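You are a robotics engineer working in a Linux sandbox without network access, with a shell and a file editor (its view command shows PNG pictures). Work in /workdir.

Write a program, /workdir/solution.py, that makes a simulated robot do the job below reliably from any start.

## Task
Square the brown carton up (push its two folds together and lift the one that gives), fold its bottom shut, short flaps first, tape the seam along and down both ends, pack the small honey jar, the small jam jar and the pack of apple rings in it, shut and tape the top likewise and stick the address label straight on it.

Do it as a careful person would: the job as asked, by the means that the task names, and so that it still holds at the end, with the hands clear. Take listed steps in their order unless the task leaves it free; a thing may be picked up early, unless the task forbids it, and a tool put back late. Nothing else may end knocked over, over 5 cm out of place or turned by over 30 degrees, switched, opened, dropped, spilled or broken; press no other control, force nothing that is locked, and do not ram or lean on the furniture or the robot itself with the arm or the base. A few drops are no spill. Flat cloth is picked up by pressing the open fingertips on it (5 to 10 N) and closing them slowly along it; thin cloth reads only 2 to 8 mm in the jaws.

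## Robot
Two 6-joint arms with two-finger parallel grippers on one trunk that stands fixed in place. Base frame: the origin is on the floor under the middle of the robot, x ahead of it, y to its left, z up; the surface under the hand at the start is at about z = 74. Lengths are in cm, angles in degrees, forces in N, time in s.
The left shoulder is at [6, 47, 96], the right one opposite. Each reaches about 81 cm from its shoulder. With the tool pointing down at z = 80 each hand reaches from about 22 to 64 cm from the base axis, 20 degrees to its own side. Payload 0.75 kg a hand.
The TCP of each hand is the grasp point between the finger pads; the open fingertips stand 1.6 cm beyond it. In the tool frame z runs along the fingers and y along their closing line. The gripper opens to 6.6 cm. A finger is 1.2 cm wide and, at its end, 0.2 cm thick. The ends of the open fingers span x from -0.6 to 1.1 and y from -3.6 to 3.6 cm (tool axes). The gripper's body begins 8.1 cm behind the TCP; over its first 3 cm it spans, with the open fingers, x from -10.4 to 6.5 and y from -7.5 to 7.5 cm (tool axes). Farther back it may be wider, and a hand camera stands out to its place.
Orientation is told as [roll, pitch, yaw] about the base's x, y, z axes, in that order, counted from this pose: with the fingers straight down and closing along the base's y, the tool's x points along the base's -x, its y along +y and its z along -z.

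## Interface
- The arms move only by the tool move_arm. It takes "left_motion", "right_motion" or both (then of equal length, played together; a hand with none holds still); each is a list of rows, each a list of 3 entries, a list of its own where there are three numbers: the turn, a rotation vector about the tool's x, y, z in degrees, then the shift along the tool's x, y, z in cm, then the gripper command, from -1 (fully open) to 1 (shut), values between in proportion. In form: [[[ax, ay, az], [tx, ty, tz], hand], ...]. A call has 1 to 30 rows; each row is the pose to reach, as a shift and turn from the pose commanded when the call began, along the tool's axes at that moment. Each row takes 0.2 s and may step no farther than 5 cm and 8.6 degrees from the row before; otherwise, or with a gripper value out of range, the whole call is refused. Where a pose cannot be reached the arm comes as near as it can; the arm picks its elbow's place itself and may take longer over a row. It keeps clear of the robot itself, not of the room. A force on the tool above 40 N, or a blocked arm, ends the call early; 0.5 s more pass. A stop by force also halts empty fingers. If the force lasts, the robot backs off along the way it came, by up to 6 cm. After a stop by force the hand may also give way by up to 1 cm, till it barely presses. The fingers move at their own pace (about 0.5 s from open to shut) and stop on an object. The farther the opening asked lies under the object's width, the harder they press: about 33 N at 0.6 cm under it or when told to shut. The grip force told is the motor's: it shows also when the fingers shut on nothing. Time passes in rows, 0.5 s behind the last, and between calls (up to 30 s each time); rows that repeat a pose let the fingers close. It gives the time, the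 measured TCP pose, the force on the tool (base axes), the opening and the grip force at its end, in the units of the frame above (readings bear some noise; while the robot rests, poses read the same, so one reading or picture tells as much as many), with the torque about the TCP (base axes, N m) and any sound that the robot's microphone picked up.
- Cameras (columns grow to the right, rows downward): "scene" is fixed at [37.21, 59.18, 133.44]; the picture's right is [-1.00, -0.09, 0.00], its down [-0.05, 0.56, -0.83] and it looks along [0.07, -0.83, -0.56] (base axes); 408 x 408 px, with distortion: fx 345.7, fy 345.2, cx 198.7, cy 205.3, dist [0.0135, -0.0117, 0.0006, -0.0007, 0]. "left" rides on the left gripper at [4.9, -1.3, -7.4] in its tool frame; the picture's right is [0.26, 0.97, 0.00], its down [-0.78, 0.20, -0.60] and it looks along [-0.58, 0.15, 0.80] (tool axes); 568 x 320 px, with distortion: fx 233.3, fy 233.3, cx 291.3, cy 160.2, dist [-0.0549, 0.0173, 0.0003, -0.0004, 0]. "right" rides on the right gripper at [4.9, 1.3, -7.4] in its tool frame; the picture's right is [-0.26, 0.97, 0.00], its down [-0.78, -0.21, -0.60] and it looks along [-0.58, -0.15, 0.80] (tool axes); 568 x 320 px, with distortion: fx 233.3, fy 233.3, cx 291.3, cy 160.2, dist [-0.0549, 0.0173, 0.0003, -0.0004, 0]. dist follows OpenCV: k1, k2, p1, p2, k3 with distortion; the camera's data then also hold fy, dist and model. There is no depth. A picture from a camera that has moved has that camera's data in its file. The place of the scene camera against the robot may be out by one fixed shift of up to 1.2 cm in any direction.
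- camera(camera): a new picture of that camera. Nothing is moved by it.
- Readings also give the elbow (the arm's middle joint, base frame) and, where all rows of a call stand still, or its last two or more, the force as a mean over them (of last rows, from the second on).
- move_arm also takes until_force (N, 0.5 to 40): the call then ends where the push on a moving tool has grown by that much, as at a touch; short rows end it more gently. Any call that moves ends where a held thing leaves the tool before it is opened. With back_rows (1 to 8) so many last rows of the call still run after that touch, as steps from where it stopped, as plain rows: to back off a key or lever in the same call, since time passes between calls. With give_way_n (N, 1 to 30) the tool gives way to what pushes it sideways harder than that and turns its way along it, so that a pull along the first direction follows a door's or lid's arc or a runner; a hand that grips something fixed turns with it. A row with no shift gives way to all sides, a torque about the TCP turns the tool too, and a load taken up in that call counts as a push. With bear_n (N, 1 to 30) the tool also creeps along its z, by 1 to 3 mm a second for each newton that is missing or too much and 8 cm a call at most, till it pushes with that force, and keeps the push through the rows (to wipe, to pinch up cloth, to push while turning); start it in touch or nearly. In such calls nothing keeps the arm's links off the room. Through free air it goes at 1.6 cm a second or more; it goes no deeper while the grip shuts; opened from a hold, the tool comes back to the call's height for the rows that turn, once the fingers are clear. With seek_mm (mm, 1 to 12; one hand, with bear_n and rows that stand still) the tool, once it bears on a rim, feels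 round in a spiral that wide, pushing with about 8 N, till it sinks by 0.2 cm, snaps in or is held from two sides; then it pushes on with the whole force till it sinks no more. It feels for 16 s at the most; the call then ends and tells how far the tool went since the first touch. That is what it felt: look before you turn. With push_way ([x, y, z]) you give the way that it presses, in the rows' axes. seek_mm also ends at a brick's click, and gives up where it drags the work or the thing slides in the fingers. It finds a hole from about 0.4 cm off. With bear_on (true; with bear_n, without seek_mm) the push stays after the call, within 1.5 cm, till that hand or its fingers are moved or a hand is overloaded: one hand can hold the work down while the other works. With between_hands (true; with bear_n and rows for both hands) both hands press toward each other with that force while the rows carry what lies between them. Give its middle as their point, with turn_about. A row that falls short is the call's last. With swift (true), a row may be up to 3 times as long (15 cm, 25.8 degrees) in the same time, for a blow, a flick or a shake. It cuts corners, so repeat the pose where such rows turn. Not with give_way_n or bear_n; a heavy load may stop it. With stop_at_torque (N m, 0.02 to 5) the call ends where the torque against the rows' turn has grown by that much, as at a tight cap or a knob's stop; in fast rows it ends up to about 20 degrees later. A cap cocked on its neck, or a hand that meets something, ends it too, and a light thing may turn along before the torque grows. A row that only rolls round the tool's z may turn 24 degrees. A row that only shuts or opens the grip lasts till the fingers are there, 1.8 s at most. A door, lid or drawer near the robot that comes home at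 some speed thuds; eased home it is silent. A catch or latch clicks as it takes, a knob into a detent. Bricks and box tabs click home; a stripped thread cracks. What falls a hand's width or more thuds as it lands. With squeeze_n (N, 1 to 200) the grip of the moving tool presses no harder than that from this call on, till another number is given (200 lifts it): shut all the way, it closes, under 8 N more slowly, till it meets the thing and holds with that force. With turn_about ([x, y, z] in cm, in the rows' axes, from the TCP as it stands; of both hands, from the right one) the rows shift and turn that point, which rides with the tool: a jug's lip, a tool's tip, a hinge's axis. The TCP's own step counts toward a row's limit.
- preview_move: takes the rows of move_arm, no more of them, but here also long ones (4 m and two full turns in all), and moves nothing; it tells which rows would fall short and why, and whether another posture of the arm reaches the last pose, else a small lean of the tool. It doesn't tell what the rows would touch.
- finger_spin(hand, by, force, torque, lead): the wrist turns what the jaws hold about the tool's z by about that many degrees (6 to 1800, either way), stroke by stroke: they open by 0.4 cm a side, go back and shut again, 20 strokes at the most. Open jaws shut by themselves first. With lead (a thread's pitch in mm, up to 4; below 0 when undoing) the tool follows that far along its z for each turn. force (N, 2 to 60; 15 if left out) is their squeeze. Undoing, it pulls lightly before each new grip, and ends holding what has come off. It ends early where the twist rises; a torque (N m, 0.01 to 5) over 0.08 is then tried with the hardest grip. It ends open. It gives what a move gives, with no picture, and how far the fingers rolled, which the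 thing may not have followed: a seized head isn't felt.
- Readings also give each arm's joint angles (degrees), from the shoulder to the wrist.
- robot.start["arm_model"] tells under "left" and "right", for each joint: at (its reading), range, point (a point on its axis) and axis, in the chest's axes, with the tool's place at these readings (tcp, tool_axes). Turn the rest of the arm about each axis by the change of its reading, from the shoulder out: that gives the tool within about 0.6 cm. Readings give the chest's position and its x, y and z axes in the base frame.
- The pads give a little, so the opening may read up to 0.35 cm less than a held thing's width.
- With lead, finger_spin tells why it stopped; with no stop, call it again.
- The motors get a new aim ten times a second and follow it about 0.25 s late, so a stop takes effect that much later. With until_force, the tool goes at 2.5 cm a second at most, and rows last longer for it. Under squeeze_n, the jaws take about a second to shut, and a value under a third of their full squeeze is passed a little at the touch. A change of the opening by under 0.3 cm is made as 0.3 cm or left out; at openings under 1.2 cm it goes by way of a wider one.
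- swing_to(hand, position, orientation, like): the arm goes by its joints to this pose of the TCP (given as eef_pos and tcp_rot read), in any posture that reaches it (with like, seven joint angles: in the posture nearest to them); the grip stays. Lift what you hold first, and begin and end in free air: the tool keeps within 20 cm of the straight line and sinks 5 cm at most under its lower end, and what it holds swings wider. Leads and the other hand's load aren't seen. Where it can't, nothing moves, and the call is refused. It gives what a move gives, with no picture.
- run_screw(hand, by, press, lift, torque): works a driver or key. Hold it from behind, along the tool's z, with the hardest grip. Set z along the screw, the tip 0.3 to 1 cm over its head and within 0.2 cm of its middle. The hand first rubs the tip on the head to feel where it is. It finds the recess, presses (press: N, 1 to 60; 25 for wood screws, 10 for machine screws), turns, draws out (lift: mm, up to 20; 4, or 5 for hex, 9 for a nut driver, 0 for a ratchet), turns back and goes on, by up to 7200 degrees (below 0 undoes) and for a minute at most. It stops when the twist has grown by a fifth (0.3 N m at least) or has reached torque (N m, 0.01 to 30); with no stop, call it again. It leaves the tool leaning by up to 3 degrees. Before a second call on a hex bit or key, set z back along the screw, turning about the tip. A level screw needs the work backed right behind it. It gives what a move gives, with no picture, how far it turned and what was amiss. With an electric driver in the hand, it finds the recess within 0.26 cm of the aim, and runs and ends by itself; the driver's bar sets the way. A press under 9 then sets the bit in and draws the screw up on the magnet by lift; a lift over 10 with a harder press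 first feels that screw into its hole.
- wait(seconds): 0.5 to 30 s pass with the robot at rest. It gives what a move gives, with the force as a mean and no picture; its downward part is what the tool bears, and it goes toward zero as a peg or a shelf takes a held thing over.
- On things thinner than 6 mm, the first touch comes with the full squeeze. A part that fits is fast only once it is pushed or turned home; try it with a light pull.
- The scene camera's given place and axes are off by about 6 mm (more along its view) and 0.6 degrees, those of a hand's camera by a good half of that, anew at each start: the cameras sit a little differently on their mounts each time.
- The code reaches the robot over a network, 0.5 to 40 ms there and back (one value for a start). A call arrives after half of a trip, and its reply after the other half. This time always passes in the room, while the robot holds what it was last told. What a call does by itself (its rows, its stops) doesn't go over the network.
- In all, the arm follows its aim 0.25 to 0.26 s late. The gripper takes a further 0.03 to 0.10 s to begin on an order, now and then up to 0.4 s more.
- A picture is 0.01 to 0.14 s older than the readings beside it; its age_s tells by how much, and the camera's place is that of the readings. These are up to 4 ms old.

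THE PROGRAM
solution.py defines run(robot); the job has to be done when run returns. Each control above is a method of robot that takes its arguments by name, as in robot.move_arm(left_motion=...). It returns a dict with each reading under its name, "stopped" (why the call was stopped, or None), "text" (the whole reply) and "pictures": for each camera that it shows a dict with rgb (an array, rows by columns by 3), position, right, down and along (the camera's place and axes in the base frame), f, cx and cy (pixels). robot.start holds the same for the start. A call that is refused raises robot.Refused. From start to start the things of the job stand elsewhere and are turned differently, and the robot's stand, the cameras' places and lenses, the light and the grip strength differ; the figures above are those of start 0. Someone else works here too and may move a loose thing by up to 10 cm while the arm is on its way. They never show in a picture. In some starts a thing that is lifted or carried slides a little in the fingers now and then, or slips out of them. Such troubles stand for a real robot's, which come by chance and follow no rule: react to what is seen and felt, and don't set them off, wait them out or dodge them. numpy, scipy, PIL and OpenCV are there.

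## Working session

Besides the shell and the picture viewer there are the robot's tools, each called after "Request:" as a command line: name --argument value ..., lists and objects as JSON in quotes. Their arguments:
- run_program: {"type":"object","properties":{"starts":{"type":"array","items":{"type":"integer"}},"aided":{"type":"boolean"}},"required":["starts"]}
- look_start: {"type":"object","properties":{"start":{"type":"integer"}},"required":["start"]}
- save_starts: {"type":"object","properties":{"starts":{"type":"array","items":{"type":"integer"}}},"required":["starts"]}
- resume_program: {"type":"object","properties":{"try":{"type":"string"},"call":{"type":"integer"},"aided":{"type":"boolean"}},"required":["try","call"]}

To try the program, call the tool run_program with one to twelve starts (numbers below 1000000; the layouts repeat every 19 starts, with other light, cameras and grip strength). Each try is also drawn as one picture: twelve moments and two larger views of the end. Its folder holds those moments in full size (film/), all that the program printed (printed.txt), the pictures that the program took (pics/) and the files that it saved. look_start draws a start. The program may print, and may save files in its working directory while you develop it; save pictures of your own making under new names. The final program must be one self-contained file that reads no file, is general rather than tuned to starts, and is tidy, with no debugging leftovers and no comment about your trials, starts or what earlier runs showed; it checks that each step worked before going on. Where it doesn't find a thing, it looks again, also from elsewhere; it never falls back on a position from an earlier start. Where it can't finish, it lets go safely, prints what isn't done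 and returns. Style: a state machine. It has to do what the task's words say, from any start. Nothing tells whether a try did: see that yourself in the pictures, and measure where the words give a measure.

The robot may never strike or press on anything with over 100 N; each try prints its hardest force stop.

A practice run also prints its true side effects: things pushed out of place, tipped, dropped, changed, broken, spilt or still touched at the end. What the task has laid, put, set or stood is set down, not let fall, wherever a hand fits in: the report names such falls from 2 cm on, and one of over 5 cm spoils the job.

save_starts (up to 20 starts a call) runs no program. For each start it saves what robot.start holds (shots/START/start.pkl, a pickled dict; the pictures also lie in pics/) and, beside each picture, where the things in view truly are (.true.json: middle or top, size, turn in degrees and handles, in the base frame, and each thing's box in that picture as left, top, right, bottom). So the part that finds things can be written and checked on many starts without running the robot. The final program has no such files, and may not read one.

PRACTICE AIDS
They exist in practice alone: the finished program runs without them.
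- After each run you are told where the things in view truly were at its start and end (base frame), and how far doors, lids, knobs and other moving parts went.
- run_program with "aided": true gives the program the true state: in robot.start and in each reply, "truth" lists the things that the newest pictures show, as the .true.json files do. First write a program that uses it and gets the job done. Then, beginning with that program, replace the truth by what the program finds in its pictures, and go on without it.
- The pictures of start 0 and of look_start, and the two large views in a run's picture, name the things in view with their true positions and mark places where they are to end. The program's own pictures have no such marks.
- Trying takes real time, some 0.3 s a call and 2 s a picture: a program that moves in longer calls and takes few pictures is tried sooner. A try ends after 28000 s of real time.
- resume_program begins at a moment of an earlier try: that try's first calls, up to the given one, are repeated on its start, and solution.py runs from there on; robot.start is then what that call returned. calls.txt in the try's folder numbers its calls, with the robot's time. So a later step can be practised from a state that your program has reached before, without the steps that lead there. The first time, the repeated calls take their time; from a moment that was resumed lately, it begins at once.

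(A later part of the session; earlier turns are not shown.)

```bash
cd /workdir && cat dev/src/e_poses.py dev/src/f_bench.py
```

```text
# ---------------------------------------------------------------- hand poses, in the carton's frame

HALF_OPEN = 4.0


def leaning(lean, toward, camera):
    """Fingers down, then leaned to point toward a direction, with the hand's camera on a given side."""
    return aim(-Z * cos(lean) + toward * sin(lean), camera)


def flank(point, R, back, side=1):
    """The tool pose in which the fingers' narrow edge touches a point some way back from their tips."""
    return pose(point - R @ vec(side * (0.6 + 0.34 * back), 0, TIP - back), R)


def slid(corner, slide):
    """How far the carton has been let slide to the right by the time that it is open by an angle."""
    return slide * ramp(corner, 15, 90)


def fold_stop(corner, lean, slide):
    """The left hand as a stop for the fold that stays on the table."""
    lean = np.interp(corner, [15, 90], [lean, 48])
    R = leaning(lean, X, -X)
    return flank(vec(slid(corner, slide) - 16.8, 0, 0.15 + 1.2 * sin(lean)), R, 0, -1)


def fold_lift(corner, slide):
    """The right hand on the fold that rises."""
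    fold = vec(slid(corner, slide) + 2.8 + 14 * cos(corner) + CARD * sin(corner), 0, 0.2 + 14.45 * sin(corner))
    R = leaning(np.interp(corner, [8, 30, 85], [26, 20, -25]), -X, X)
    return flank(fold, R, np.interp(corner, [5, 30], [0, 1.6]), -1)


def flap_edge(hinge, out, angle):
    """The outer corner of a flap's free edge; out is the direction in which its wall faces."""
    return hinge + FLAP * (Z * cos(angle) - out * sin(angle)) + CARD * (out * cos(angle) + Z * sin(angle))


def short_hook(end, angle):
    """The shut right hand hooked over the short flap at an end (1 or -1)."""
    out, lean = X * end, np.interp(angle, [30, 100], [50, 0])
    slope = max(lean + 17, angle)
    point = flap_edge(out * 10 - Z * 0.38, out, angle) + 2.2 * (out * sin(slope) - Z * cos(slope)) + 0.2 * (out * cos(angle) + Z * sin(angle))
    return tip(point, leaning(lean, out, -Y))


def shorts_hold(height, u=-5.0):
    """The open right hand with a fingertip on each short flap."""
    R = leaning(18, -X, -Y)
    return tip(vec(u, -2.8, height) - 3.4 * R[:, 1] * np.sign(R[2, 1]), R)


def long_ramp(side, angle):
    """A shut hand lying across the long flap of a side (1 or -1) like a ramp that wedges it inward."""
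    ahead = unit(vec(side, -side, 0))
    R = leaning(90 - np.interp(angle, [42, 58, 80], [0, 16, 32]), ahead, -Z - ahead)
    return flank(flap_edge(vec(-7.7, 7, 0) if side > 0 else vec(3.5, -7, 0), Y * side, angle), R, 2.2)


def longs_hold(angle):
    """The left hand with a fingertip on each long flap, and its opening."""
    M = tip(vec(-6, 0, 5.1 * cos(angle) + CARD * sin(angle)), aim(X - 1.3 * Z, -Z))
    return M, min(2 * (7 - 5.1 * sin(angle) + CARD * cos(angle)) - 0.4, OPEN)


def side_hold(height, w=5.5):
    """The shut left hand on the top, beside the tape gun's track."""
    return tip(vec(-2, w, height), aim(unit(X - Y) - Z, -Z))


def corner_grip(end, pitch, away=0.0):
    """A half open hand astride an upright edge, in the frame of the point that the carton is turned about."""
    inward = end * unit(Y - X)
    return tip(end * vec(8.58, -5.58, 0) - inward * away, aim(inward * cos(pitch) - Z * sin(pitch), Z))


NOSE = vec(14.2, -5.1, 0)  # the gun's roller, in the frame of the gun's middle
GUN_GRIP = tip(vec(-4.4, -1.72, -0.9), aim(-Z, X))
GUN_POINTS = np.vstack([apply(pose((0, 0, -2.9)), part.points[::3]) for part in GUN.parts])


HANGING = vec(55, 0, 0, 0, 0)


def gun_in_hand(seat):
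    """The gun's pose in the tool frame, from the angle by which it has swung down between the fingertips,
    how far it has slid along and across its handle, and its two small turns."""
    hang, along, across, roll, turn = seat
    return about(vec(0, 0, 1.2), -Y, hang) @ inverse(GUN_GRIP) @ twist(vec(along, 0, across, roll, 0, turn))


def gun_at(u, z, tilt):
    """The gun with its roller over the seam; with no tilt it hangs straight down."""
    R = np.column_stack([-Z, X, -Y]) @ rz(tilt)
    return pose(vec(u, 0, z) - R @ NOSE, R)


def grasp(top, yaw, lean, depth):
    """A hand that takes a thing from above, with its fingertips some way below the thing's top."""
    return pose(top, rz(yaw)) @ tip(-depth * Z, ry(lean) @ DOWN)


# For each of the goods: its height, its width in the jaws, the squeeze that it takes, and where it goes in the
# carton: u, w and yaw, the lean of the hand that holds it, and the tilt that keeps that hand off the flaps.
Good = collections.namedtuple("Good", "height width squeeze u w yaw lean tilt")
PACKING = {HONEY.name: Good(6.8, 4.7, 15, -4.6, 3.8, 0, -4, 11),
           JAM.name: Good(6.8, 4.7, 15, -3.7, -1.9, 8, 12, 10.5),
           PACK.name: Good(7.0, 4.5, 8, 3.9, 1.1, -7, 0, -8)}


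def packed_grasp(good):
    """The right hand as it stands a thing on the carton's floor."""
    foot = pose((good.u, good.w, 2.4 * abs(sin(good.tilt)) - 9.05), rz(good.yaw + 90) @ rx(good.tilt))
    return foot @ grasp(good.height * Z, 0, good.lean, 2.2)


# The stages of a stroke with the tape gun: the roller's u and z, the gun's tilt, and the push along u and z.
TO_WALL = [(15, 3, -40, 0, 0), (13, -2.1, -62, 0, 0)]
ON_WALL = [(11.5, -2.1, -62, 0, 0), (11.5, -2.1, -62, -6, 0)]
UP_WALL = [(11.5, -1.5, -68, -5, 4), (11.5, 0.5, -68, -5, 4)]
ONTO_TOP = [(10.3, 2.2, -45, -5, 1), (9.3, 1.7, -25, -4, -4), (7, 1.5, -10, -3, -7), (2, 1.5, -10, -3, -9)]
ALONG_TOP = [(-4, 1.5, 0, -2, -8), (-9.3, 1.5, 25, -1, -7)]
DOWN_WALL = [(-10.8, 1.4, 45, 0, -6), (-11.4, 0.7, 60, 4, -5), (-11.5, 0, 69, 7, -2), (-11.5, -4.3, 69, 7, -1)]
CUT = [(-10.35 - max(1.15, 2.3 * cos(tilt) - 1.3 * sin(tilt)), -4.6, tilt, 4, -2) for tilt in (55, 45, 35, 25)]
AWAY = [(-15, -5, 20, 0, 0), (-16, 8, 0, 0, 0)]

LABEL_SPOT = pose((0, 3.3, CARD))  # in the label's own frame, x runs from its free end to its far end
LABEL_PINCH = tip(vec(-3.3, 0, 0), aim(X * cos(20) - Z * sin(20), Y))  # one finger over and one under the free end


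def label_press(x, height=0.0):
    """The right hand with its fingertips side by side on the label."""
    return tip(vec(x, 0, height + 0.1), leaning(10, -X, X))
# ---------------------------------------------------------------- getting about and finding things

TABLE_TOP = (pose((40, 0, TABLE - 10)), vec(60, 100, 10), 0)
FURNITURE = [(pose((-10, 0, 60)), vec(25, 70, 23.5), 0),  # the robot's base
             (pose((70, -12, TABLE), ry(22)) @ pose((10, 0, 15)), vec(10, 36, 20), 0)]  # the placard behind the work
WORK_ZONE = vec(40, -16, 82)

Hold = collections.namedtuple("Hold", "what pose low high")  # what a hand holds, where it took it, and its width


def supported(support, least=25, share=0.55):
    """Whether enough of an outline was found where the model puts it."""
    found, open_view = np.sum(support, axis=0)
    return found >= least and found >= share * open_view


def merit(result):
    """The samples of its outline that a fit has found, less those that it has missed."""
    found, open_view = np.sum(result[2], axis=0)
    return 2 * found - open_view


class Bench:
    """The robot together with what it knows of the things on the table."""

    def __init__(self, robot):
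        self.rig = Rig(robot)
        self.arms = self.rig.arms
        self.eyes = Eyes(self.rig)
        self.perches = {}
        self.places = {}  # of the things, by name
        self.carton = None  # the carton's place as the last step should have left it,
        self.before = None  # and as it was last seen
        self.pictures = []  # in which it was last seen
        self.holds = {}  # by hand

    @property
    def lying(self):
        return len(self.carton) == 4

    @property
    def frame(self):
        """Of the lying carton the middle as it lay flat, of the standing one the middle of its rim."""
        return planar(*self.carton[:3 if self.lying else 4])

    # ------------------------------------------------------------ room to move

    def solids(self, without=()):
        return FURNITURE + [solid for thing in THINGS if thing.name in self.places and thing not in without
                            for solid in thing.solids(self.places[thing.name])]

    def carton_solids(self):
        return [] if self.carton is None else [carton_solid(carton_model(self.carton))]

    def room(self, hand, poses, solids, gap=OPEN):
        """The least room that a hand has at some poses; six degrees of reach count as a centimetre."""
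        slack = min(self.arms[hand].slack(M) for M in poses) / 6
        return slack if slack < -1 else min(slack, clearance(np.vstack([apply(M, hand_points(gap)) for M in poses]), solids))

    def travel(self, hand, way):
        other = self.arms[HANDS[hand == "left"]]
        M, joints, _ = other.chain(other.q)
        fore = pose((joints[2] + joints[3]) / 2, aim(joints[3] - joints[2], Z + X))
        body = [(M @ pose((-3, 0, -14)), vec(10, 7.5, 6.5), 1), (M @ pose((0, 0, -3)), vec(2, 4, 4.6), 1), (fore, vec(0, 0, 15), 5)]
        self.rig.travel(hand, way, [TABLE_TOP] + self.solids() + self.carton_solids() + body)

    def open_air(self, hand, M, floor=93):
        """Whether a pose is easy to take and well above everything on the table."""
        arm = self.arms[hand]
        q, points = arm.solve(M), apply(M, hand_points())
        return arm.margin(q) > 8 and q[4] > 20 and points[:, 2].min() > floor and 16 < points[:, 0].min() and points[:, 0].max() < 60

    def choose_perches(self, scene):
        """For each idle hand a pose from which it sees the work without hiding it from the scene camera."""
        zone = cv2.convexHull(scene.project(grid([26, 56], [-38, 0], [TABLE, 91]))[0].astype(np.float32))
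        for hand, ys in (("left", (36, 44, 52)), ("right", (-28, -34))):
            arm, options = self.arms[hand], []
            for offset in grid([-20, -10, 0, 10], ys, [22, 30, 38, 46]):
                for roll in heading(offset) + vec(40, 90, 140):
                    M = self.eyes.viewpoint(hand, WORK_ZONE, offset, roll)
                    if self.open_air(hand, M, 98):
                        q = arm.solve(M)
                        pixels = scene.project(np.vstack([arm.body(q), np.linspace(arm.shoulder, arm.chain(q)[1][2], 12)]))[0]
                        inside = vec(*(cv2.pointPolygonTest(zone, (float(u), float(v)), True) for u, v in pixels))
                        options.append((np.maximum(inside + 12, 0).mean() + np.linalg.norm(offset) / 20 + abs(q[[3, 5]]).sum() / 300, M))
            self.perches[hand] = min(options, key=lambda option: option[0])[1]

    def perched(self, hand):
        return np.all(vec(*distance(self.arms[hand].tool, self.perches[hand])) < (5, 12))

    def park(self, *hands):
        for hand in hands:
            if not self.perched(hand):
                self.travel(hand, [self.perches[hand]])
            if self.arms[hand].jaws != OPEN:
                self.rig.go(hand, jaws=OPEN, hold=1, squeeze_n=200)

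    def withdraw(self, hand):
        """Draw an empty hand back and up from whatever it touches."""
        M = self.arms[hand].tool
        if apply(M, hand_points())[:, 2].min() < 96:
            self.rig.go(hand, [M, shifted(backed(M, 2), Z), shifted(backed(M, 5), 8 * Z)], 0, step=1.5)

    # ------------------------------------------------------------ holding

    def miss(self, hand):
        """Where a hand's fingertips are, from where they were sent."""
        arm = self.arms[hand]
        return apply(arm.tool, Z * TIP) - apply(arm.goal, Z * TIP)

    def grip(self, hand, what, squeeze, low, high):
        """Shut a hand on something whose width lies between low and high."""
        self.holds[hand] = Hold(what, self.arms[hand].goal, low, high)
        self.rig.go(hand, jaws=0, hold=6, squeeze_n=squeeze)
        self.check_grip(hand)

    def holding(self, hand):
        return hand in self.holds and self.holds[hand].low <= self.arms[hand].gap <= self.holds[hand].high

    def check_grip(self, hand):
        if not self.holding(hand):
            raise Trouble(f"the {hand} hand, open by {self.arms[hand].gap} cm, does not hold the {self.holds[hand].what}")

    def release(self, hand, jaws):
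        del self.holds[hand]
        self.rig.go(hand, jaws=min(jaws, OPEN), hold=3, squeeze_n=200)

    # ------------------------------------------------------------ looking

    def look(self):
        """Pictures from the scene camera and from each hand that rests on its perch."""
        return [self.eyes.take(eye) for eye in ["scene"] + [hand for hand in HANDS if self.perched(hand)]]

    def views(self, hand, target, count, reach=(34, 44), side=Z):
        """Pictures of a target's side from postures that differ as much as they can."""
        arm, options = self.arms[hand], []
        floor = 93 if self.carton is None or self.lying and self.carton[3] < 20 else 102
        for _ in range(900):
            offset = rz(self.eyes.chance.uniform(0, 360)) @ ry(self.eyes.chance.uniform(0, 45)) @ Z * self.eyes.chance.uniform(*reach)
            M = self.eyes.viewpoint(hand, target, offset, self.eyes.chance.uniform(0, 360))
            if unit(offset) @ side > 0.4 and self.open_air(hand, M, floor):
                options.append((M, arm.solve(M) * (2, 1, 1, 1, 1.5, 0.4)))
        chosen = options[:1]
        while 0 < len(chosen) < count:
            chosen.append(max(options, key=lambda option: min(np.linalg.norm(option[1] - q) for _, q in chosen)))
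        pictures = []
        for M, _ in sorted(chosen, key=lambda option: option[1][5]):
            self.travel(hand, [M])
            pictures.append(self.eyes.take(hand))
        return pictures

    def find_flat(self, pictures):
        """The place of the flat carton, or None."""
        place, _, support = max((fit(CARTON, lying_carton, place, (3, 3, 8), pictures, reaches=(22, 14, 9, 6, 4, 3))
                                 for place in search(CARTON, lying_carton, ((30, 66), (-40, 10)), range(-150, -29, 10), pictures)), key=merit)
        return place if supported(support, 50) else None

    def fit_carton(self, guess):
        if len(guess) == 4:
            return fit(CARTON, lying_carton, guess, (2, 2, 5, 10), self.pictures)
        guess = np.r_[guess[:3], RIM_ON_BOTTOM if on_bottom(guess) else RIM_ON_FLAPS, guess[4:]]
        return fit(CARTON, standing_carton, guess, (2, 2, 5, 0.15, 3, 10, 10, 10, 10), self.pictures)

    def find_carton(self):
        """Renew the carton's place: it is as the last step should have left it, or as before, or somewhere around."""
        self.pictures = self.look()
        guesses = [self.carton] + ([] if np.array_equal(self.carton, self.before) else [self.before])
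        best = max(map(self.fit_carton, guesses), key=merit)
        if not supported(best[2], share=0.7):
            guesses += [np.r_[guess[:3], corner] for guess in guesses[:1] if len(guess) == 4 for corner in (2, 25, 50, 90) if abs(corner - guess[3]) > 12]
            starts = [np.r_[start, guess[3:]] for guess in guesses
                      for start in search(CARTON, lambda place: carton_model(np.r_[place, guess[3:]]), [(middle - 15, middle + 15) for middle in guess[:2]],
                                          guess[2] + np.arange(-45, 46, 15), self.pictures, 2)]
            best = max(best, *map(self.fit_carton, starts), key=merit)
        if not supported(best[2]):
            raise Trouble("the carton is not found")
        self.carton, self.before = best[0], best[0].copy()

    def unhidden(self, pictures, place):
        """Those pictures in which the carton does not stand in the way to a place."""
        target = vec(*place[:2], TABLE + 5)
        return [picture for picture in pictures
                if not self.carton_solids() or clearance(np.linspace(target, picture.pose[:3, 3], 40), self.carton_solids()) > 1.5]

    def refine(self, thing, place, pictures, spread=(1.5, 1.5, 10, 0.4), reaches=(9, 6, 4, 3, 3)):
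        """The thing's place near the given one, how well the pictures show it there, and their support."""
        pictures = self.unhidden(pictures, place) or pictures
        place, _, support = fit(thing.parts, thing.model, place, spread, pictures, reaches=reaches)
        alike = np.mean([likeness(picture, thing.parts, thing.model(place), np.zeros((1, 3))) for picture in pictures])
        return place, max(alike, 0) * support[:, 0].sum(), support

    def best_match(self, thing, zone, pictures):
        """The place in a zone at which the pictures best show a thing, and how well they do."""
        def best(starts):
            return max((self.refine(thing, np.r_[start, thing.foot], pictures) for start in starts), key=lambda option: option[1])

        place = best(search(thing.parts, thing.model, zone, thing.yaws, pictures))[0]
        return best(place[:3] + rz(place[2]) @ shift for shift in (0 * X, 2.5 * X, -2.5 * X, 2.5 * Y, -2.5 * Y))[:2]

    def find_things(self, things, hand):
        """Look for things where they were last or where such things stand, then all over the table."""
        missing = list(things)
        for attempt in range(3):
            known = [self.places[thing.name][:2] for thing in missing if thing.name in self.places]
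            target = np.mean(known or np.transpose(missing[0].zone), axis=0)
            pictures = [self.eyes.take("scene")] + self.views(hand, vec(*target, 78), 4, (32 + 4 * attempt, 40 + 4 * attempt))
            for thing in list(missing):
                zone = [(middle - 15, middle + 15) for middle in self.places[thing.name][:2]] if thing.name in self.places else thing.zone
                place, quality = self.best_match(thing, WHOLE_TABLE if attempt == 2 else zone, pictures)
                if quality > thing.quality:
                    self.places[thing.name] = place
                    missing.remove(thing)
            self.park(hand)
            if not missing:
                return
        raise Trouble("not found: " + ", ".join(thing.name for thing in missing))

    def close_look(self, thing, hand):
        """Renew a thing's place from the hand that hovers over it. Returns by how much that moves it."""
        before = self.places[thing.name]
        pictures = [self.eyes.take("scene"), self.eyes.take(hand)]
        place, _, support = self.refine(thing, before, pictures, (1, 1, 5, 0.1), (14, 9, 6, 4, 3))
        if not supported(support[-1:], 12):
            self.find_things([thing], hand)
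            raise Trouble(f"the {thing.name} had to be looked for anew")
        self.places[thing.name] = place
        return planar(*place) @ inverse(planar(*before))

    def tape_seen(self):
        """For spots along the tape's track, from the near wall over the top to the far wall: whether they differ from the card beside them."""
        track = np.r_[-13.3, -11.6, np.linspace(-9, 9, 10), 11.6, 13.3]
        u = np.clip(track, -10.35, 10.35)
        spots = np.stack(np.broadcast_arrays(u[:, None], vec(-4.2, -1, 1, 4.2), (CARD + abs(u) - abs(track))[:, None]), -1)
        normals = np.where((abs(track) > 10.35)[:, None], np.sign(u)[:, None] * X, Z)
        contrast = np.zeros(len(track))
        for picture in self.pictures:
            pixels, seen = picture.project(apply(self.frame, spots))
            rays = apply(inverse(self.frame), picture.pose[:3, 3]) - spots[:, 0]
            facing = (rays * normals).sum(1) > 0.12 * np.linalg.norm(rays, axis=1)
            light = np.log(picture.sample(picture.rgb, pixels) + 5)
            light -= light.mean(2, keepdims=True)
            differences = np.linalg.norm(light[:, [1, 2]] - light[:, [0, 3]], axis=2).min(1)
            contrast = np.maximum(contrast, differences * (facing & seen.all(1) & (picture.share("dark", pixels).max(1) < 0.5)))
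        return contrast
```

```bash
cd /workdir && sed -n 1,330p dev/src/g_job.py
```

```text
# ---------------------------------------------------------------- the job

FLAT_EDGE = np.vstack([grid(np.linspace(-17, 17, 18), [-12, 12], [0.5]), grid([-17, 17], np.linspace(-12, 12, 13), [0.5])])
STEPS = ("the carton is not squared up", "its bottom is not taped shut", "the goods are not all packed", "its top is not taped shut",
         "the label is not stuck on")
MOST_VISITS = collections.defaultdict(lambda: 8, assess=90, recover=16, align=24, choose_good=30, hand_over=12, put_in=12, fold_short=14, survey=4)


class Job(Bench):
    """The state machine. Each state is a method that returns the name of the next one."""

    def __init__(self, robot):
        super().__init__(robot)
        self.visits = collections.Counter()
        self.spot = None  # where the standing carton is worked on
        self.gun_home = None
        self.gun_held = gun_in_hand(HANGING)
        self.strips = 0  # laid on the side that is up
        self.taped = 0  # sides
        self.good = None  # the one that is being packed
        self.packed = []
        self.lost = set()  # things that have fallen out of a hand

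    def run(self):
        state = "survey"
        while state != "done":
            state = self.step(state)

    def step(self, state):
        self.visits[state] += 1
        if self.visits[state] > MOST_VISITS[state]:
            print(f"{state}: tried too often")
            return "give_up"
        try:
            return getattr(self, state)()
        except Exception as trouble:
            print(f"{state}: {trouble}")
            return "recover"

    def assess(self):
        """Look at the carton and choose the step that it needs next."""
        if self.carton is None:
            return "survey"
        if self.gun_home is None or self.lost:
            return "take_stock"
        self.find_carton()
        if self.lying:
            return "stand_up" if self.carton[3] > 82 else "align"
        upright = on_bottom(self.carton)
        if self.taped > upright:
            return "take_label" if upright else "turn_over"
        packing = upright and len(self.packed) < len(GOODS)
        if self.carton[NEAR_LONG] < 25 and np.any(abs(self.carton[:3] - self.spot) > vec(1.5, 1.5, 5) * (1 if packing else 1.7)):
            return "turn_round"
        if packing:
            return "choose_good"
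        if self.carton[SHORTS].min() < 35:
            return "fold_short"
        if self.carton[FAR_LONG] < 25:
            return "fold_far_long"
        return "fold_near_long" if self.carton[NEAR_LONG] < 25 else "press_shut"

    def recover(self):
        """After a setback: put back what is still held, and draw both hands away."""
        for hand, hold in list(self.holds.items()):
            if not self.holding(hand):
                if hold.what in (thing.name for thing in THINGS):
                    self.lost.add(hold.what)
                del self.holds[hand]
            elif hold.what == GUN.name:
                return "return_gun"
            else:
                self.put_back(hand)
        for hand in HANDS:
            self.withdraw(hand)
        if self.perches:
            self.park(*HANDS)
        return "assess"

    def put_back(self, hand):
        """Set what a hand holds down where the hand took it."""
        M, here = self.holds[hand].pose, self.arms[hand].tool
        if distance(here, M)[0] > 3:
            height = max(here[2, 3], M[2, 3] + 8, 102 if self.holds[hand].what in PACKING else 0)
            self.rig.go(hand, shifted(here, Z * (height - here[2, 3])), 0)
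            self.rig.glide(hand, shifted(M, Z * (height - M[2, 3])))
            self.rig.go(hand, shifted(M, 2 * Z))
        self.rig.go(hand, M, 0, step=0.5)
        self.release(hand, self.arms[hand].gap + 3)

    def give_up(self):
        """Let go of everything as gently as can be, and tell what is not done."""
        for hand in HANDS:
            with contextlib.suppress(Trouble):
                if self.holding(hand):
                    self.lay_gun_down() if self.holds[hand].what == GUN.name else self.put_back(hand)
            with contextlib.suppress(Trouble):
                self.withdraw(hand)
        done = (self.carton is not None and not self.lying, self.taped > 0, len(self.packed) == len(GOODS), self.taped > 1, False)
        print("Not finished:", "; ".join(step for step, is_done in zip(STEPS, done) if not is_done))
        return "done"

    # ------------------------------------------------------------ taking stock

    def survey(self):
        """Learn from views of the flat carton what the arms and cameras are off by."""
        self.choose_perches(self.eyes.take("scene"))
        self.park(*HANDS)
        pictures = self.look()
        place = next((place for place in (self.find_flat([picture]) for picture in pictures) if place is not None), None)
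        if place is None:
            raise Trouble("the carton is not found")
        for hand in HANDS:
            pictures += self.views(hand, vec(*place[:2], TABLE), 8)
            self.park(hand)
        pictures.append(self.eyes.take("scene"))
        place, support = self.eyes.calibrate(CARTON, lying_carton, place, pictures)
        if not supported(support) or not supported(support[-1:]):
            raise Trouble("the views of the carton do not agree")
        self.carton = self.before = np.r_[place, 2]
        return "take_stock"

    def take_stock(self):
        """Find the things that have not been seen yet or have fallen."""
        for hand, things in (("right", [GUN]), ("left", [FEEDER, BOARD, *GOODS])):
            wanted = [thing for thing in things if thing.name in self.lost or thing.name not in [*self.places, *self.packed]]
            if wanted:
                self.find_things(wanted, hand)
        if self.gun_home is None:
            self.gun_home = self.places[GUN.name]
        self.lost.clear()
        return "assess"

    # ------------------------------------------------------------ squaring the carton up

    def squaring_choices(self, C):
        """For the carton lying at C: the room for the right hand, then the best lean of the left one and the best slide."""
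        solids = self.solids()
        yield self.room("right", [C @ fold_lift(2, 0), backed(shifted(C @ fold_lift(2, 0), C[:3, 0]), 4)], solids, HALF_OPEN), 0
        room, lean = max((min(self.room("left", [C @ fold_stop(2, lean, 0), shifted(C @ fold_stop(2, lean, 0), -0.7 * C[:3, 0])], solids, HALF_OPEN), 2)
                          - abs(lean - 20) / 40, lean) for lean in (15, 20, 25))
        yield room, lean
        overbent = apply(C, carton_points(lying_carton((0, 0, 0, 135))))
        yield max((min(self.room("left", [C @ fold_stop(corner, lean, slide) for corner in (30, 45, 65, 85)], solids, HALF_OPEN),
                       self.room("right", [C @ fold_lift(corner, slide) for corner in (15, 30, 135)], solids, HALF_OPEN),
                       clearance(overbent + slide * C[:3, 0], solids), self.flap_pinch(C @ pose((slide - 7, 0, 0)))[0], 2) - abs(slide - 8) / 99,
                   slide) for slide in (4, 8, 12))

    def flap_pinch(self, T):
        """The room and the pose for taking the uppermost bottom flap of the tube that lies at T."""
        options = [T @ tip(vec(0, -6.7, 14.5), rz(turn) @ aim(Y, X)) for turn in (0, 15, 30)]
        return max(((min(self.room("right", [M, backed(M, 7)], self.solids(), 5.3), 2), M) for M in options), key=lambda option: option[0])

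    def align(self):
        """Slide the flat carton to where both hands have room at its folds."""
        if self.carton[3] > 12 or self.visits["align"] > 4 + 3 * self.visits["square"]:
            return "square"
        C = self.frame
        here, solids = self.carton[:3], self.solids()
        now = min(clearance(apply(C, FLAT_EDGE), solids), 0.8)

        def rooms(place):
            yield apply(planar(*place), grid([-19], [-2, 2], [0]))[:, 0].min() - TABLE_EDGE + 1
            yield 2.5 + min(clearance(apply(planar(*(here + (place - here) * s)), FLAT_EDGE), solids) - now for s in (1, 0.7, 0.35)) * 5
            yield from (room for room, _ in self.squaring_choices(planar(*place)))

        places = [here] + [place for place in grid(np.arange(36, 55, 1.5), np.arange(-32, -4, 1.5), range(-120, -29, 6))
                           if np.any(abs(place - here) > (1, 1, 6))]
        target, _ = best_of(places, lambda place: 0.02 * np.linalg.norm((place - here) * (1, 1, 0.3)) + 0.7 * (place is not here), rooms, 2)
        if target is here:
            return "square"
        contact = apply(C, (2, 0, 2 * CARD))
        ahead, D = unit((contact - self.arms["right"].shoulder) * (1, 1, 0)), planar(*target) @ inverse(C)
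        options = [tip(contact + 0.6 * sin(lean) * Z, leaning(lean, ahead, -ahead)) for lean in (0, 12, 24)]
        M = max(options, key=lambda M: min(self.room("right", [M, D @ M], solids), 2))
        way = [planar(*(here + (target - here) * s)) @ inverse(C) @ M for s in np.linspace(0, 1, 5)]
        pull = way[-1][:3, 3] - M[:3, 3]
        self.travel("right", [backed(M, 9)] + way)
        self.rig.go("right", backed(M, 1.5))
        self.rig.go("right", M, -14 * Z, step=0.5)
        self.rig.go("right", way, -14 * Z + 5 * pull / max(np.linalg.norm(pull), 3), step=1, turn=3, hold=1)
        self.rig.go("right", [backed(way[-1], 1), backed(way[-1], 9)], 0)
        self.carton = np.r_[target, 2]
        self.park("right")
        return "assess"

    def square(self):
        """Push the folds together, lift the right one and bend the tube over so far that it springs back square."""
        C, start = self.frame, self.carton[3]
        u = C[:3, 0]
        _, lean, slide = (choice for _, choice in self.squaring_choices(C))
        start = start if start > 8 else 2
        C = C @ pose((-slid(start, slide), 0, 0))
        stop, lift = (lambda corner: C @ fold_stop(corner, lean, slide)), (lambda corner: C @ fold_lift(corner, slide))
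        ready = {"left": shifted(stop(start), -0.9 * u), "right": shifted(lift(start), 1.2 * u)}
        self.travel("left", [backed(ready["left"], 12), ready["left"], stop(85)])
        self.travel("right", [backed(ready["right"], 12), ready["right"], lift(45), lift(140)])
        self.rig.move({hand: (shifted(backed(M, 0.5), Z), 0, HALF_OPEN) for hand, M in ready.items()})
        self.rig.move({hand: (M, -2 * Z, None) for hand, M in ready.items()}, step=0.5, hold=1)
        self.rig.move({"left": (shifted(stop(start), 0.3 * u), 4 * u - 2 * Z, None), "right": (lift(start), -5 * u - Z, None)}, step=0.4, hold=1)
        corners = [start] + [corner for corner in (5, 8, 12, 17, 24, 32, 45, 60, 75, 85) if corner > start + 2]
        pushes = np.interp(corners, [8, 17, 24, 32, 45, 75], [19 + 2 * min(self.visits["square"], 4), 15, 11, 8, 6, 4])
        self.rig.move({"left": (None, pushes[0] * u / 2 - 2 * Z, None), "right": (None, -pushes[0] * u, None)}, hold=1)
        C = shifted(C, u * np.clip(self.miss("right") @ u, -2, 1))
        for part in (slice(0, 4), slice(4, -3), slice(-3, None)):
            stages = list(zip(corners, pushes))[part]
            if stages:
                self.rig.move({"left": ([shifted(stop(corner), 0.3 * u) for corner, _ in stages], [push * u / 2 - 3 * Z for _, push in stages], None),
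                               "right": ([lift(corner) for corner, _ in stages], [-push * u - 5 * Z * ramp(corner, 30, 85) for corner, push in stages], None)},
                              step=0.4, hold=1)
                if abs(self.miss("right") @ u) > 2.5:
                    raise Trouble("the carton does not open")
        self.rig.go("right", lift(95), -3 * u - 8 * Z, step=0.5)
        self.rig.go("left", [backed(stop(85), 3), shifted(backed(stop(85), 4), 12 * Z), shifted(backed(stop(85), 8), 22 * Z)], 0)
        self.rig.go("right", [lift(corner) for corner in (105, 120, 135, 143)], -2 * u - 8 * Z, step=0.5, hold=3)
        self.rig.go("right", [shifted(lift(corner), u + Z) for corner in (135, 120, 105, 90)] + [backed(lift(85), 12)], 0, step=1.5)
        self.carton = np.r_[self.carton[:2] + u[:2] * (slide - slid(start, slide)), self.carton[2], 88]
        self.park(*HANDS)
        return "assess"

    def work_spot(self, rim):
        """Where the carton, with its rim at this height, is best folded and taped: x, y and yaw."""
        emptied = GOODS if rim == RIM_ON_BOTTOM else ()
        solids, beside_gun = self.solids(emptied), self.solids((GUN, *emptied))
        guns = [gun_at(*stage[:3]) for stage in TO_WALL[1:] + UP_WALL[1:] + DOWN_WALL[-1:] + CUT[-1:] + AWAY]
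        outline = carton_points(standing_carton(vec(0, 0, 0, rim, 90, 0, 0, 0, 0))) - rim * Z

        def rooms(place):
            F = planar(*place, rim)
            yield clearance(apply(F, outline), self.solids()) - 1
            yield self.room("right", [F @ G @ inverse(self.gun_held) for G in guns], beside_gun, 2.3)
            yield clearance(np.vstack([apply(F @ G, GUN_POINTS) for G in guns]), beside_gun)
            yield self.room("left", [F @ M for M in (long_ramp(1, 0), long_ramp(1, 82), longs_hold(45)[0], longs_hold(90)[0], side_hold(0.6))], solids)
            yield self.room("right", [F @ M for M in (short_hook(1, 0), short_hook(-1, 0), short_hook(-1, 104), long_ramp(-1, 0), long_ramp(-1, 82))], solids)
            if rim == RIM_ON_FLAPS:
                yield min(self.room(hand, [F @ pose((0, 0, -6)) @ corner_grip(end, 47, away) for away in (0, 4)], solids, 5)
                          for hand, end in zip(HANDS, (-1, 1)))

        places = grid(np.arange(36, 45), np.arange(-26, -7), range(-66, -33, 4))
        return best_of(places, lambda place: 0.03 * np.linalg.norm((place - (39, -17, -50)) * (1, 1, 0.3)), rooms, 2)

    def stand_up(self):
        """Take the tube by a bottom flap and stand it bottom up."""
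        C, corner = self.frame, self.carton[3]
        _, M = self.flap_pinch(C @ pose((14 * cos(corner) - 7, 0, 14 * sin(corner) - 14)))
        middle = C @ pose((7 * cos(corner) - 7, 0, CARD + 7 * sin(corner)))
        self.spot, _ = self.work_spot(RIM_ON_FLAPS)
        held = inverse(middle) @ M
        lifted = [shifted(M, 5 * Z), shifted(about(M[:3, 3], C[:3, 0], -20) @ M, 13 * Z)]
        down = planar(*self.spot, TABLE + 11.9) @ pose(R=rx(-90)) @ held
        self.travel("right", [backed(M, 7.5), M] + lifted + self.arms["right"].glide_way(lifted[-1], shifted(down, 7 * Z)))
        self.rig.go("right", M, jaws=5.3, step=1.5)
        self.grip("right", "carton", 200, 0.05, 0.8)
        self.rig.go("right", lifted, step=1.5, turn=4)
        self.rig.glide("right", shifted(down, 7 * Z))
        self.rig.go("right", shifted(down, 2 * Z))
        self.rig.go("right", down, step=0.5)
        self.carton = np.r_[self.spot, RIM_ON_FLAPS, 180 - corner, np.zeros(4)]
        self.release("right", 4.5)
        self.rig.go("right", shifted(down, 9 * Z))
        self.park("right")
        return "assess"

    # ------------------------------------------------------------ shutting one side

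    def fold_short(self):
        """Hook a short flap that still stands and bend it well over."""
        F, end, angles = self.frame, 1 if self.carton[FAR_SHORT] < 35 else -1, np.linspace(0, 104, 18)
        way = [F @ short_hook(end, angle) for angle in angles]
        self.travel("right", [shifted(way[0], 6 * Z)] + way[::6])
        self.rig.go("right", shifted(way[0], Z), jaws=0, hold=1)
        self.rig.go("right", way[0], -7 * Z, step=0.5)
        self.rig.go("right", way, [-Z * np.interp(angle, [10, 40], [7, 3]) - 2 * end * cos(angle) * F[:3, 0] for angle in angles], step=0.5)
        self.rig.wait(3)
        self.rig.go("right", shifted(way[-1], 13 * Z), 0)
        self.carton[FAR_SHORT if end > 0 else NEAR_SHORT] = 55
        self.park("right")
        return "assess"

    def wedge(self, hand, side):
        """Lay a hand across a long flap and wedge that inward. Returns the way back."""
        F, angles = self.frame, np.linspace(0, 82, 21)
        way = [F @ long_ramp(side, angle) for angle in angles]
        back = -way[0][:3, 2]
        self.travel(hand, [shifted(way[0], 4 * back + 6 * Z)] + way[::5])
        self.rig.go(hand, shifted(way[0], 1.2 * Z), jaws=0, hold=1)
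        self.rig.go(hand, way[0], -8 * Z, step=0.5)
        self.rig.go(hand, way, [-Z * np.interp(angle, [30, 70], [11, 6]) - 2 * side * cos(angle) * F[:3, 1] for angle in angles], step=0.5)
        self.carton[SHORTS] = 84
        self.carton[FAR_LONG if side > 0 else NEAR_LONG] = 46
        return [shifted(way[i], 1.5 * Z) for i in (16, 12, 8)] + [shifted(way[8], 7 * back + 7 * Z)]

    def fold_far_long(self):
        """Hold both short flaps down with the right hand and fold the far long one over them with the left."""
        F = self.frame
        self.travel("right", [F @ shorts_hold(12), F @ shorts_hold(0)])
        self.rig.go("right", F @ shorts_hold(5))
        self.rig.go("right", F @ shorts_hold(-0.1, -4.6), -5 * Z, step=0.5)
        back = self.wedge("left", 1)
        self.rig.go("right", [F @ shorts_hold(10, -3), F @ shorts_hold(14, 4)], 0)
        self.rig.wait(4)
        self.rig.go("left", back, 0, step=1.5)
        self.park(*HANDS)
        return "assess"

    def fold_near_long(self):
        back = self.wedge("right", -1)
        self.rig.wait(4)
        self.rig.go("right", back, 0, step=1.5)
        self.park("right")
        return "assess"

    def press_shut(self):
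        """Press both long flaps flat with the left hand, which stays on them."""
        F = self.frame
        angles = (45, 55, 65, 75, 90)
        way, openings = zip(*((F @ M, opening) for M, opening in map(longs_hold, angles)))
        self.travel("left", [shifted(way[0], 8 * Z), way[-1], F @ side_hold(0.6)])
        self.rig.go("left", shifted(way[0], 1.5 * Z))
        self.rig.go("left", way[0], -8 * Z, step=0.5)
        self.rig.go("left", way, [-Z * np.interp(angle, [45, 90], [9, 19]) for angle in angles], openings, step=0.4, hold=1)
        self.carton[LONGS + SHORTS] = 90
        self.find_carton()
        if self.miss("left")[2] > 1 or self.carton[LONGS].min() < 75:
            raise Trouble("the flaps do not lie flat")
        return "take_gun"

    def grip_gun(self):
        """Grip the lying gun by its handle, close to the roll."""
        arm = self.arms["right"]
```

```bash
cd /workdir && sed -n 331,660p dev/src/g_job.py
```

```text
        def grip_pose():
            q = arm.solve(planar(*self.places[GUN.name]) @ pose(2.9 * Z) @ GUN_GRIP, None if self.perched("right") else arm.q)
            return arm.forward(np.r_[q[:5], np.clip(q[5] - arm.offset[5], -171, 171) + arm.offset[5]])

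        self.park("right")
        M = grip_pose()
        self.travel("right", [backed(M, 10), M])
        self.close_look(GUN, "right")
        M = grip_pose()
        self.rig.go("right", [backed(M, 6), M], jaws=4.6, step=1.5)
        self.grip("right", GUN.name, 15, 1.7, 2.9)
        return M

    def take_gun(self):
        """Lift the gun; it swings down between the fingertips until its handle rests against the hand."""
        M = self.grip_gun()
        ahead = M[:3, 0]
        top = shifted(M, 25 * Z + 6 * ahead)
        self.rig.go("right", [shifted(M, 13 * Z + 4 * ahead), top], 3 * Z, step=1)
        self.rig.go("right", about(top[:3, 3], np.cross(Z, ahead), -25) @ top)
        self.rig.go("right", hold=6, squeeze_n=200)
        self.gun_held = gun_in_hand(HANGING)
        self.rig.glide("right", self.frame @ gun_at(17, 8, 0) @ inverse(self.gun_held))
        self.check_grip("right")
        return "tape"

    def see_gun(self):
        """Renew how the gun sits in the hand."""
        pictures, M = [self.eyes.take("scene"), self.eyes.take("right")], self.arms["right"].tool
        seat, _, support = fit(GUN.parts, lambda seat: [M @ gun_in_hand(seat) @ pose(-2.9 * Z)] * len(GUN.parts), HANGING,
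                               (8, 1.5, 0.3, 1, 1.5), pictures, reaches=(40, 25, 16, 10, 8, 6))
        if not supported(support[-1:]):
            raise Trouble("the tape gun does not hang as it should")
        self.gun_held = gun_in_hand(seat)

    def roll(self, stages, step=0.5, **options):
        """Take the gun through some stages of its stroke."""
        F, poses, loads = self.frame, [], []
        for u, z, tilt, along, up in stages:
            G = F @ gun_at(u, z, tilt)
            M, push = G @ inverse(self.gun_held), F[:3, :3] @ (along, 0, up)
            torque = np.cross(apply(G, NOSE) - M[:3, 3], push) + np.cross(apply(G, 2 * X) - M[:3, 3], 3 * Z)
            poses.append(M)
            loads.append(np.r_[push + 3 * Z, torque / 100])
        self.rig.go("right", poses, loads, step=step, turn=4, **options)

    def roller(self):
        return apply(inverse(self.frame) @ self.arms["right"].tool @ self.gun_held, NOSE)

    def tape(self):
        """Run the tape up the far end, along the seam and down the near end, and cut it."""
        F = self.frame
        self.roll(TO_WALL[:1], 1.5)
        self.see_gun()
        self.roll(TO_WALL, 1.5)
        self.strips += 1
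        self.roll(ON_WALL, 0.4, hold=3)
        wall = self.roller()[0]
        self.roll(UP_WALL)
        for z in (1.3, 2, 2.7):
            self.roll([(11.3, z, -65, -5, 4)])
            if self.roller()[0] < wall - 0.65:
                break
        self.roll(ONTO_TOP)
        self.rig.go("left", shifted(self.arms["left"].goal, 4 * Z), 0, step=1)
        self.rig.go("left", [F @ side_hold(4), F @ side_hold(1.2)], jaws=0)
        self.rig.go("left", F @ side_hold(0.6), -12 * Z, step=0.5)
        self.roll(ALONG_TOP)
        self.roll(DOWN_WALL)
        self.roll(CUT)
        self.roll(AWAY, 1.5)
        return "return_gun"

    def lay_gun_down(self):
        """Set the gun's nose down and lay the gun back where it lay at first."""
        M, angles = planar(*self.gun_home) @ inverse(planar(*self.places[GUN.name])) @ self.holds["right"].pose, np.arange(56, -1, -8)
        way = [shifted(M, M[:3, 0] * (19.7 - 19.7 * cos(angle) + 2.9 * sin(angle)) + Z * (19.7 * sin(angle) + 2.9 * cos(angle) - 2.9)) for angle in angles]
        self.rig.glide("right", shifted(way[0], 6 * Z), force=3 * Z)
        self.rig.go("right", way, [Z * angle / 20 for angle in angles], step=1)
        self.places[GUN.name] = self.gun_home
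        self.release("right", 4.6)
        self.rig.go("right", backed(M, 10))

    def return_gun(self):
        """Take both hands off the carton and put the gun back."""
        F, M, (u, w, z) = self.frame, self.arms["right"].tool, self.roller()
        beside = abs(u) < 20 and abs(w) < 10
        if beside and z < 6:
            away = 3 * np.sign(u) * F[:3, 0] * (z < 0.5)
            self.rig.go("right", [shifted(M, away), shifted(M, away + (7 - z) * Z)], 3 * Z, step=1.5)
        self.withdraw("left")
        self.park("left")
        if beside:
            self.roll([(max(u, -10), 10, 0, 0, 0), (18, 10, 0, 0, 0)], 2.5)
        self.lay_gun_down()
        self.park("right")
        return "check_tape"

    def check_tape(self):
        """See whether the tape lies all along the seam and down both ends; if not, another strip is laid."""
        if self.strips:
            self.find_carton()
            self.pictures += self.views("right", apply(self.frame, (10, 0, 0)), 1, (30, 40), self.frame[:3, 0])
            self.park("right")
            seen = self.tape_seen() > 0.07
            if seen.all() or self.strips > 1 and seen[2:-2].all():
                self.taped, self.strips = self.taped + 1, 0
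            else:
                print("check_tape: the tape is incomplete")
                self.before[LONGS] = 46
        return "assess"

    # ------------------------------------------------------------ turning the carton over

    def turn_over(self):
        """Take the carton by two opposite edges and roll it half a turn about that diagonal."""
        start = self.frame @ pose(-6 * Z)
        self.spot, _ = self.work_spot(RIM_ON_BOTTOM)
        solids, ends = self.solids(), dict(zip(HANDS, (-1, 1)))

        def carton(x, y, yaw, z, roll):
            return pose((x, y, z), rz(yaw) @ from_rotvec(unit(X - Y) * roll))

        def rooms(place):
            B = carton(*place, TABLE + 6.1, 180)
            yield clearance(apply(B, grid([-10.4, 0, 10.4], [-7.4, 0, 7.4], [0, 6])), solids) - 1
            yield min(self.room(hand, [B @ corner_grip(end, -47, away) for away in (0, 4)], solids, 5) for hand, end in ends.items())

        landing, _ = best_of(grid(np.arange(36, 45), np.arange(-26, -7), range(-60, -19, 5)),
                             lambda place: 0.03 * np.linalg.norm((place - (*self.spot[:2], -35)) * (1, 1, 0.3)), rooms, 2)

        def carry(stages, **options):
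            self.rig.move({hand: ([B @ corner_grip(end, pitch) for B, pitch in stages], [-12 * end * B[:3, :3] @ unit((10.35, -7.35, 0)) for B, _ in stages], None)
                           for hand, end in ends.items()}, **options)

        aloft = [(carton(39, -15, -45, 98, roll), 0) for roll in range(0, 181, 30)]
        for hand, end in ends.items():
            self.travel(hand, [shifted(start @ corner_grip(end, 47, 4), 10 * Z), start @ corner_grip(end, 47)] + [B @ corner_grip(end, 0) for B, _ in aloft[::3]])
        self.rig.move({hand: (start @ corner_grip(end, 47, 4), 0, 5) for hand, end in ends.items()})
        self.rig.move({hand: (start @ corner_grip(end, 47), 0, 5) for hand, end in ends.items()}, step=1)
        carry([(start, 47)], hold=1)
        carry([(shifted(start, 5 * Z), 40), aloft[0]], step=1.5, turn=5)
        carry(aloft)
        down = carton(*landing, TABLE + 6.1, 180)
        carry([(shifted(down, 7 * Z), -40), (shifted(down, 2 * Z), -47)], step=1.5, turn=5)
        carry([(shifted(down, -0.5 * Z), -47)], step=0.5)
        self.carton = np.r_[landing - (0, 0, 90), RIM_ON_BOTTOM, 90, np.zeros(4)]
        self.rig.move({hand: (None, 0, None) for hand in HANDS})
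        self.rig.move({hand: ([down @ corner_grip(end, -47, 4), shifted(down @ corner_grip(end, -47, 5), 14 * Z)], 0, None) for hand, end in ends.items()})
        self.park(*HANDS)
        return "assess"

    def turn_round(self):
        """Take the standing carton by a long flap and bring it to the spot where it is worked on."""
        here = self.carton[:3]
        held = tip(vec(0, -7.175 + 4 * sin(self.carton[NEAR_LONG]), 4), aim(-Z, X))
        way = [planar(*(here + (self.spot - here) * s), self.carton[3]) @ held for s in np.linspace(0, 1, 5)]
        self.travel("right", [backed(way[0], 9)] + way)
        self.rig.go("right", way[0], jaws=5.3)
        self.grip("right", "carton", 200, 0.05, 0.8)
        self.rig.go("right", [shifted(M, 0.3 * Z) for M in way] + way[-1:], step=1.5, turn=4)
        self.carton[:3] = self.spot
        self.release("right", 4.3)
        self.rig.go("right", backed(way[-1], 9))
        self.park("right")
        return "assess"

    # ------------------------------------------------------------ packing

    def best_grasp(self, hand, thing, place, lean, solids):
        """The best pose in which a hand takes a thing that stands at a place, and the room that it leaves."""
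        top, outward = vec(*place[:2], place[3] + PACKING[thing.name].height), heading(place[:2] - self.arms[hand].shoulder[:2])

        def taking(yaw):
            return grasp(top, yaw, lean, 3 if hand == "left" else 2.2)

        yaw, room = best_of(place[2] + vec(0, 180) if thing is PACK else range(-180, 180, 15), lambda yaw: abs(wrap(yaw - outward)) / 900,
                            lambda yaw: [self.room(hand, [taking(yaw), backed(taking(yaw), 4)], solids)], 1.5)
        return taking(yaw), room

    def around(self, thing):
        return self.solids([thing]) + self.carton_solids()

    def choose_good(self):
        """Take the first of the goods that the right hand reaches or can be handed."""
        for self.good in (thing for thing in GOODS if thing.name not in self.packed):
            if self.best_grasp("right", self.good, self.places[self.good.name], PACKING[self.good.name].lean, self.around(self.good))[1] > 0.6:
                return "put_in"
            if self.relay(self.good)[-1] > 0.3:
                return "hand_over"
        raise Trouble("there is no room to hand the goods over")

    def pick(self, hand, thing, M, onward):
        """Grip one of the goods in a pose that is corrected from close by."""
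        good = PACKING[thing.name]
        self.travel(hand, [backed(M, 9), M] + onward)
        M = self.close_look(thing, hand) @ M
        self.rig.go(hand, [backed(M, 5), M], step=1.5)
        self.grip(hand, thing.name, good.squeeze, good.width - 0.8, good.width + 0.6)
        return M

    def relay(self, thing):
        """How the left hand best moves a thing into the right hand's reach: the spot, both poses, and the room left."""
        good, board = PACKING[thing.name], inverse(planar(*self.places[BOARD.name]))
        solids, beside_board = self.around(thing), self.solids([thing, BOARD]) + self.carton_solids()
        picks = {lean: self.best_grasp("left", thing, self.places[thing.name], lean, solids) for lean in (0, -12, 12, -24, 24, -34, 34)}
        outline = np.vstack([part.points[::4] for part in thing.parts])
        spots = []
        for place in grid(np.arange(29.5, 48, 1.5), np.arange(-14, 12, 1.5), range(-90, 90, 20) if thing is PACK else [0]):
            beyond = (abs(apply(board @ planar(*place), outline)[:, :2]) - (5, 10)).max(1)
            if beyond.max() < 0.5 or beyond.min() > 0.8:
                spots.append(np.r_[place, thing.foot if beyond.max() < 0.5 else TABLE])

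        def placing(spot):
            return max(((lean, *self.best_grasp("left", thing, spot, lean, solids)) for lean in picks if picks[lean][1] > 0),
                       key=lambda option: min(option[2], picks[option[0]][1]) - abs(option[0]) / 100, default=(0, None, -9))

        def rooms(spot):
            points = apply(planar(*spot), outline)
            yield min(points[:, 0].min() - TABLE_EDGE + 1.5, clearance(points, beside_board))
            yield self.best_grasp("right", thing, spot, good.lean, solids)[1] - 0.1
            lean, _, room = placing(spot)
            yield min(room, picks[lean][1])

        spot, room = best_of(spots, lambda spot: np.hypot(spot[0] - 34, spot[1]) / 40, rooms, 1.3)
        lean, N, _ = placing(spot)
        return spot, picks[lean][0], N, room

    def hand_over(self):
        """Bring the chosen thing, with the left hand, to where the right hand reaches it."""
        thing = self.good
        spot, M, N, _ = self.relay(thing)
        M = self.pick("left", thing, M, self.arms["left"].glide_way(shifted(M, 9 * Z), shifted(N, 9 * Z)) + [N])
        self.rig.go("left", shifted(M, 9 * Z), 1.5 * Z)
        self.rig.glide("left", shifted(N, 9 * Z))
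        self.rig.go("left", shifted(N, 1.5 * Z))
        self.rig.go("left", shifted(N, -0.3 * Z), 0, step=0.5)
        self.check_grip("left")
        self.places[thing.name] = spot
        self.release("left", OPEN)
        self.rig.go("left", backed(N, 9))
        self.park("left")
        return "assess"

    def put_in(self):
        """Stand the chosen thing in the carton with the right hand."""
        thing = self.good
        good, F, arm = PACKING[thing.name], self.frame, self.arms["right"]
        M, _ = self.best_grasp("right", thing, self.places[thing.name], good.lean, self.around(thing))
        inside = F @ packed_grasp(good)
        above = F @ grasp(vec(good.u / 2, good.w / 2, 9.5 + good.height), good.yaw + 90, good.lean, 2.2)

        def lifted(M):
            return [about(M[:3, 3] + height * Z, np.cross(M[:3, 3] - arm.shoulder, Z), tilt) @ shifted(M, height * Z) for height, tilt in ((6, 0), (19, 18))]

        M = self.pick("right", thing, M, lifted(M) + arm.glide_way(lifted(M)[-1], above) + [inside])
        self.rig.go("right", lifted(M), 1.5 * Z)
        self.rig.glide("right", above)
        self.rig.go("right", [blend(shifted(above, -12 * Z), shifted(inside, 6 * Z), 0.7), shifted(inside, 2 * Z)], step=1.5)
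        self.rig.go("right", shifted(inside, -0.3 * Z), 0, step=0.5)
        self.check_grip("right")
        self.packed.append(thing.name)
        del self.places[thing.name]
        self.release("right", arm.gap + 1.2)
        self.rig.go("right", [backed(inside, 4), backed(inside, 15)], step=1.5)
        self.park("right")
        return "assess"

    # ------------------------------------------------------------ labelling

    def take_label(self):
        """Pinch the label's free end and draw it off the feeder."""
        self.find_things([FEEDER], "left")
        L = planar(*self.places[FEEDER.name]) @ pose(7.5 * Z, rz(90))
        M, N, back = L @ LABEL_PINCH, self.frame @ LABEL_SPOT @ LABEL_PINCH, -L[:3, 0]
        self.travel("left", [shifted(M, 5 * back + 2 * Z), M, shifted(N, 8 * Z), N])
        self.rig.go("left", shifted(M, 4 * back), jaws=3, hold=1)
        self.rig.go("left", M, step=0.7, hold=1)
        self.rig.go("left", jaws=0, hold=6)
        self.rig.go("left", [shifted(M, 4 * back + Z), shifted(M, 9 * back + 2 * Z)], step=0.5)
        self.rig.go("left", shifted(M, 9 * back + 12 * Z))
        self.rig.glide("left", shifted(N, 9 * Z))
        return "stick_label"

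    def see_label(self):
        """How the label has shifted and turned between the left fingertips."""
        pinch = self.arms["left"].tool @ inverse(LABEL_PINCH) @ pose(-3.3 * X)
        seat, _, support = fit(LABEL, lambda seat: [pinch @ pose((*seat[:2], 0), rz(seat[2]) @ ry(seat[3])) @ pose(3.3 * X)], (0, 0, 0, 30),
                               (0.7, 0.7, 6, 8), self.look(), reaches=(9, 6, 4, 3, 3))
        return pose(-3.3 * X) @ planar(*seat[:3], 0) @ pose(3.3 * X) if supported(support) else np.eye(4)

    def stick_label(self):
        """Lay the label on the top, far end first, and press it down."""
        target = self.frame @ LABEL_SPOT
        N, ahead = target @ inverse(self.see_label()) @ LABEL_PINCH, target[:3, 0]
        self.rig.go("left", [shifted(N, height * Z + ahead * (8.1 - np.sqrt(8.1 ** 2 - min(height, 3.5) ** 2))) for height in (6, 4, 2.5, 1.2, 0.3)], step=0.5)
        self.travel("right", [target @ label_press(1, 5), target @ label_press(-4, 0)])
        self.rig.go("right", target @ label_press(1, 1), jaws=3, hold=1)
        self.dab(target, [3.8, 2.2, 0.6])
        self.rig.go("left", jaws=1.5, hold=2)
        self.rig.go("left", shifted(N, 0.3 * Z - 4 * ahead), step=0.5)
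        self.rig.go("left", shifted(N, 8 * Z - 9 * ahead))
        self.park("left")
        self.dab(target, [-1, -2.5, -4])
        self.withdraw("right")
        self.park("right")
        return "check_label"

    def dab(self, target, spots):
        """Press the right fingertips on some spots of the label, and leave them on the last."""
        stages = [stage for x in spots for stage in ((x, 1, 0), (x, 0, 0), (x, 0, 6), (x, 0, 6), (x, 0, 0), (x, 1, 0))][:-2]
        M = self.arms["right"].goal
        self.rig.go("right", [shifted(M, Z)] + [target @ label_press(x, height) for x, height, _ in stages], [0 * Z] + [-push * Z for *_, push in stages], step=0.8)

    def check_label(self):
        self.find_carton()
        place, _, support = fit(LABEL, lambda place: [self.frame @ LABEL_SPOT @ planar(*place, 0)], (0, 0, 0), (2, 2, 8), self.pictures)
        if not supported(support):
            raise Trouble("the label is not on the carton")
        print(f"Done. The label lies {abs(place[2]):.0f} degrees off the seam's direction.")
        return "done"


def run(robot):
    Job(robot).run()
```

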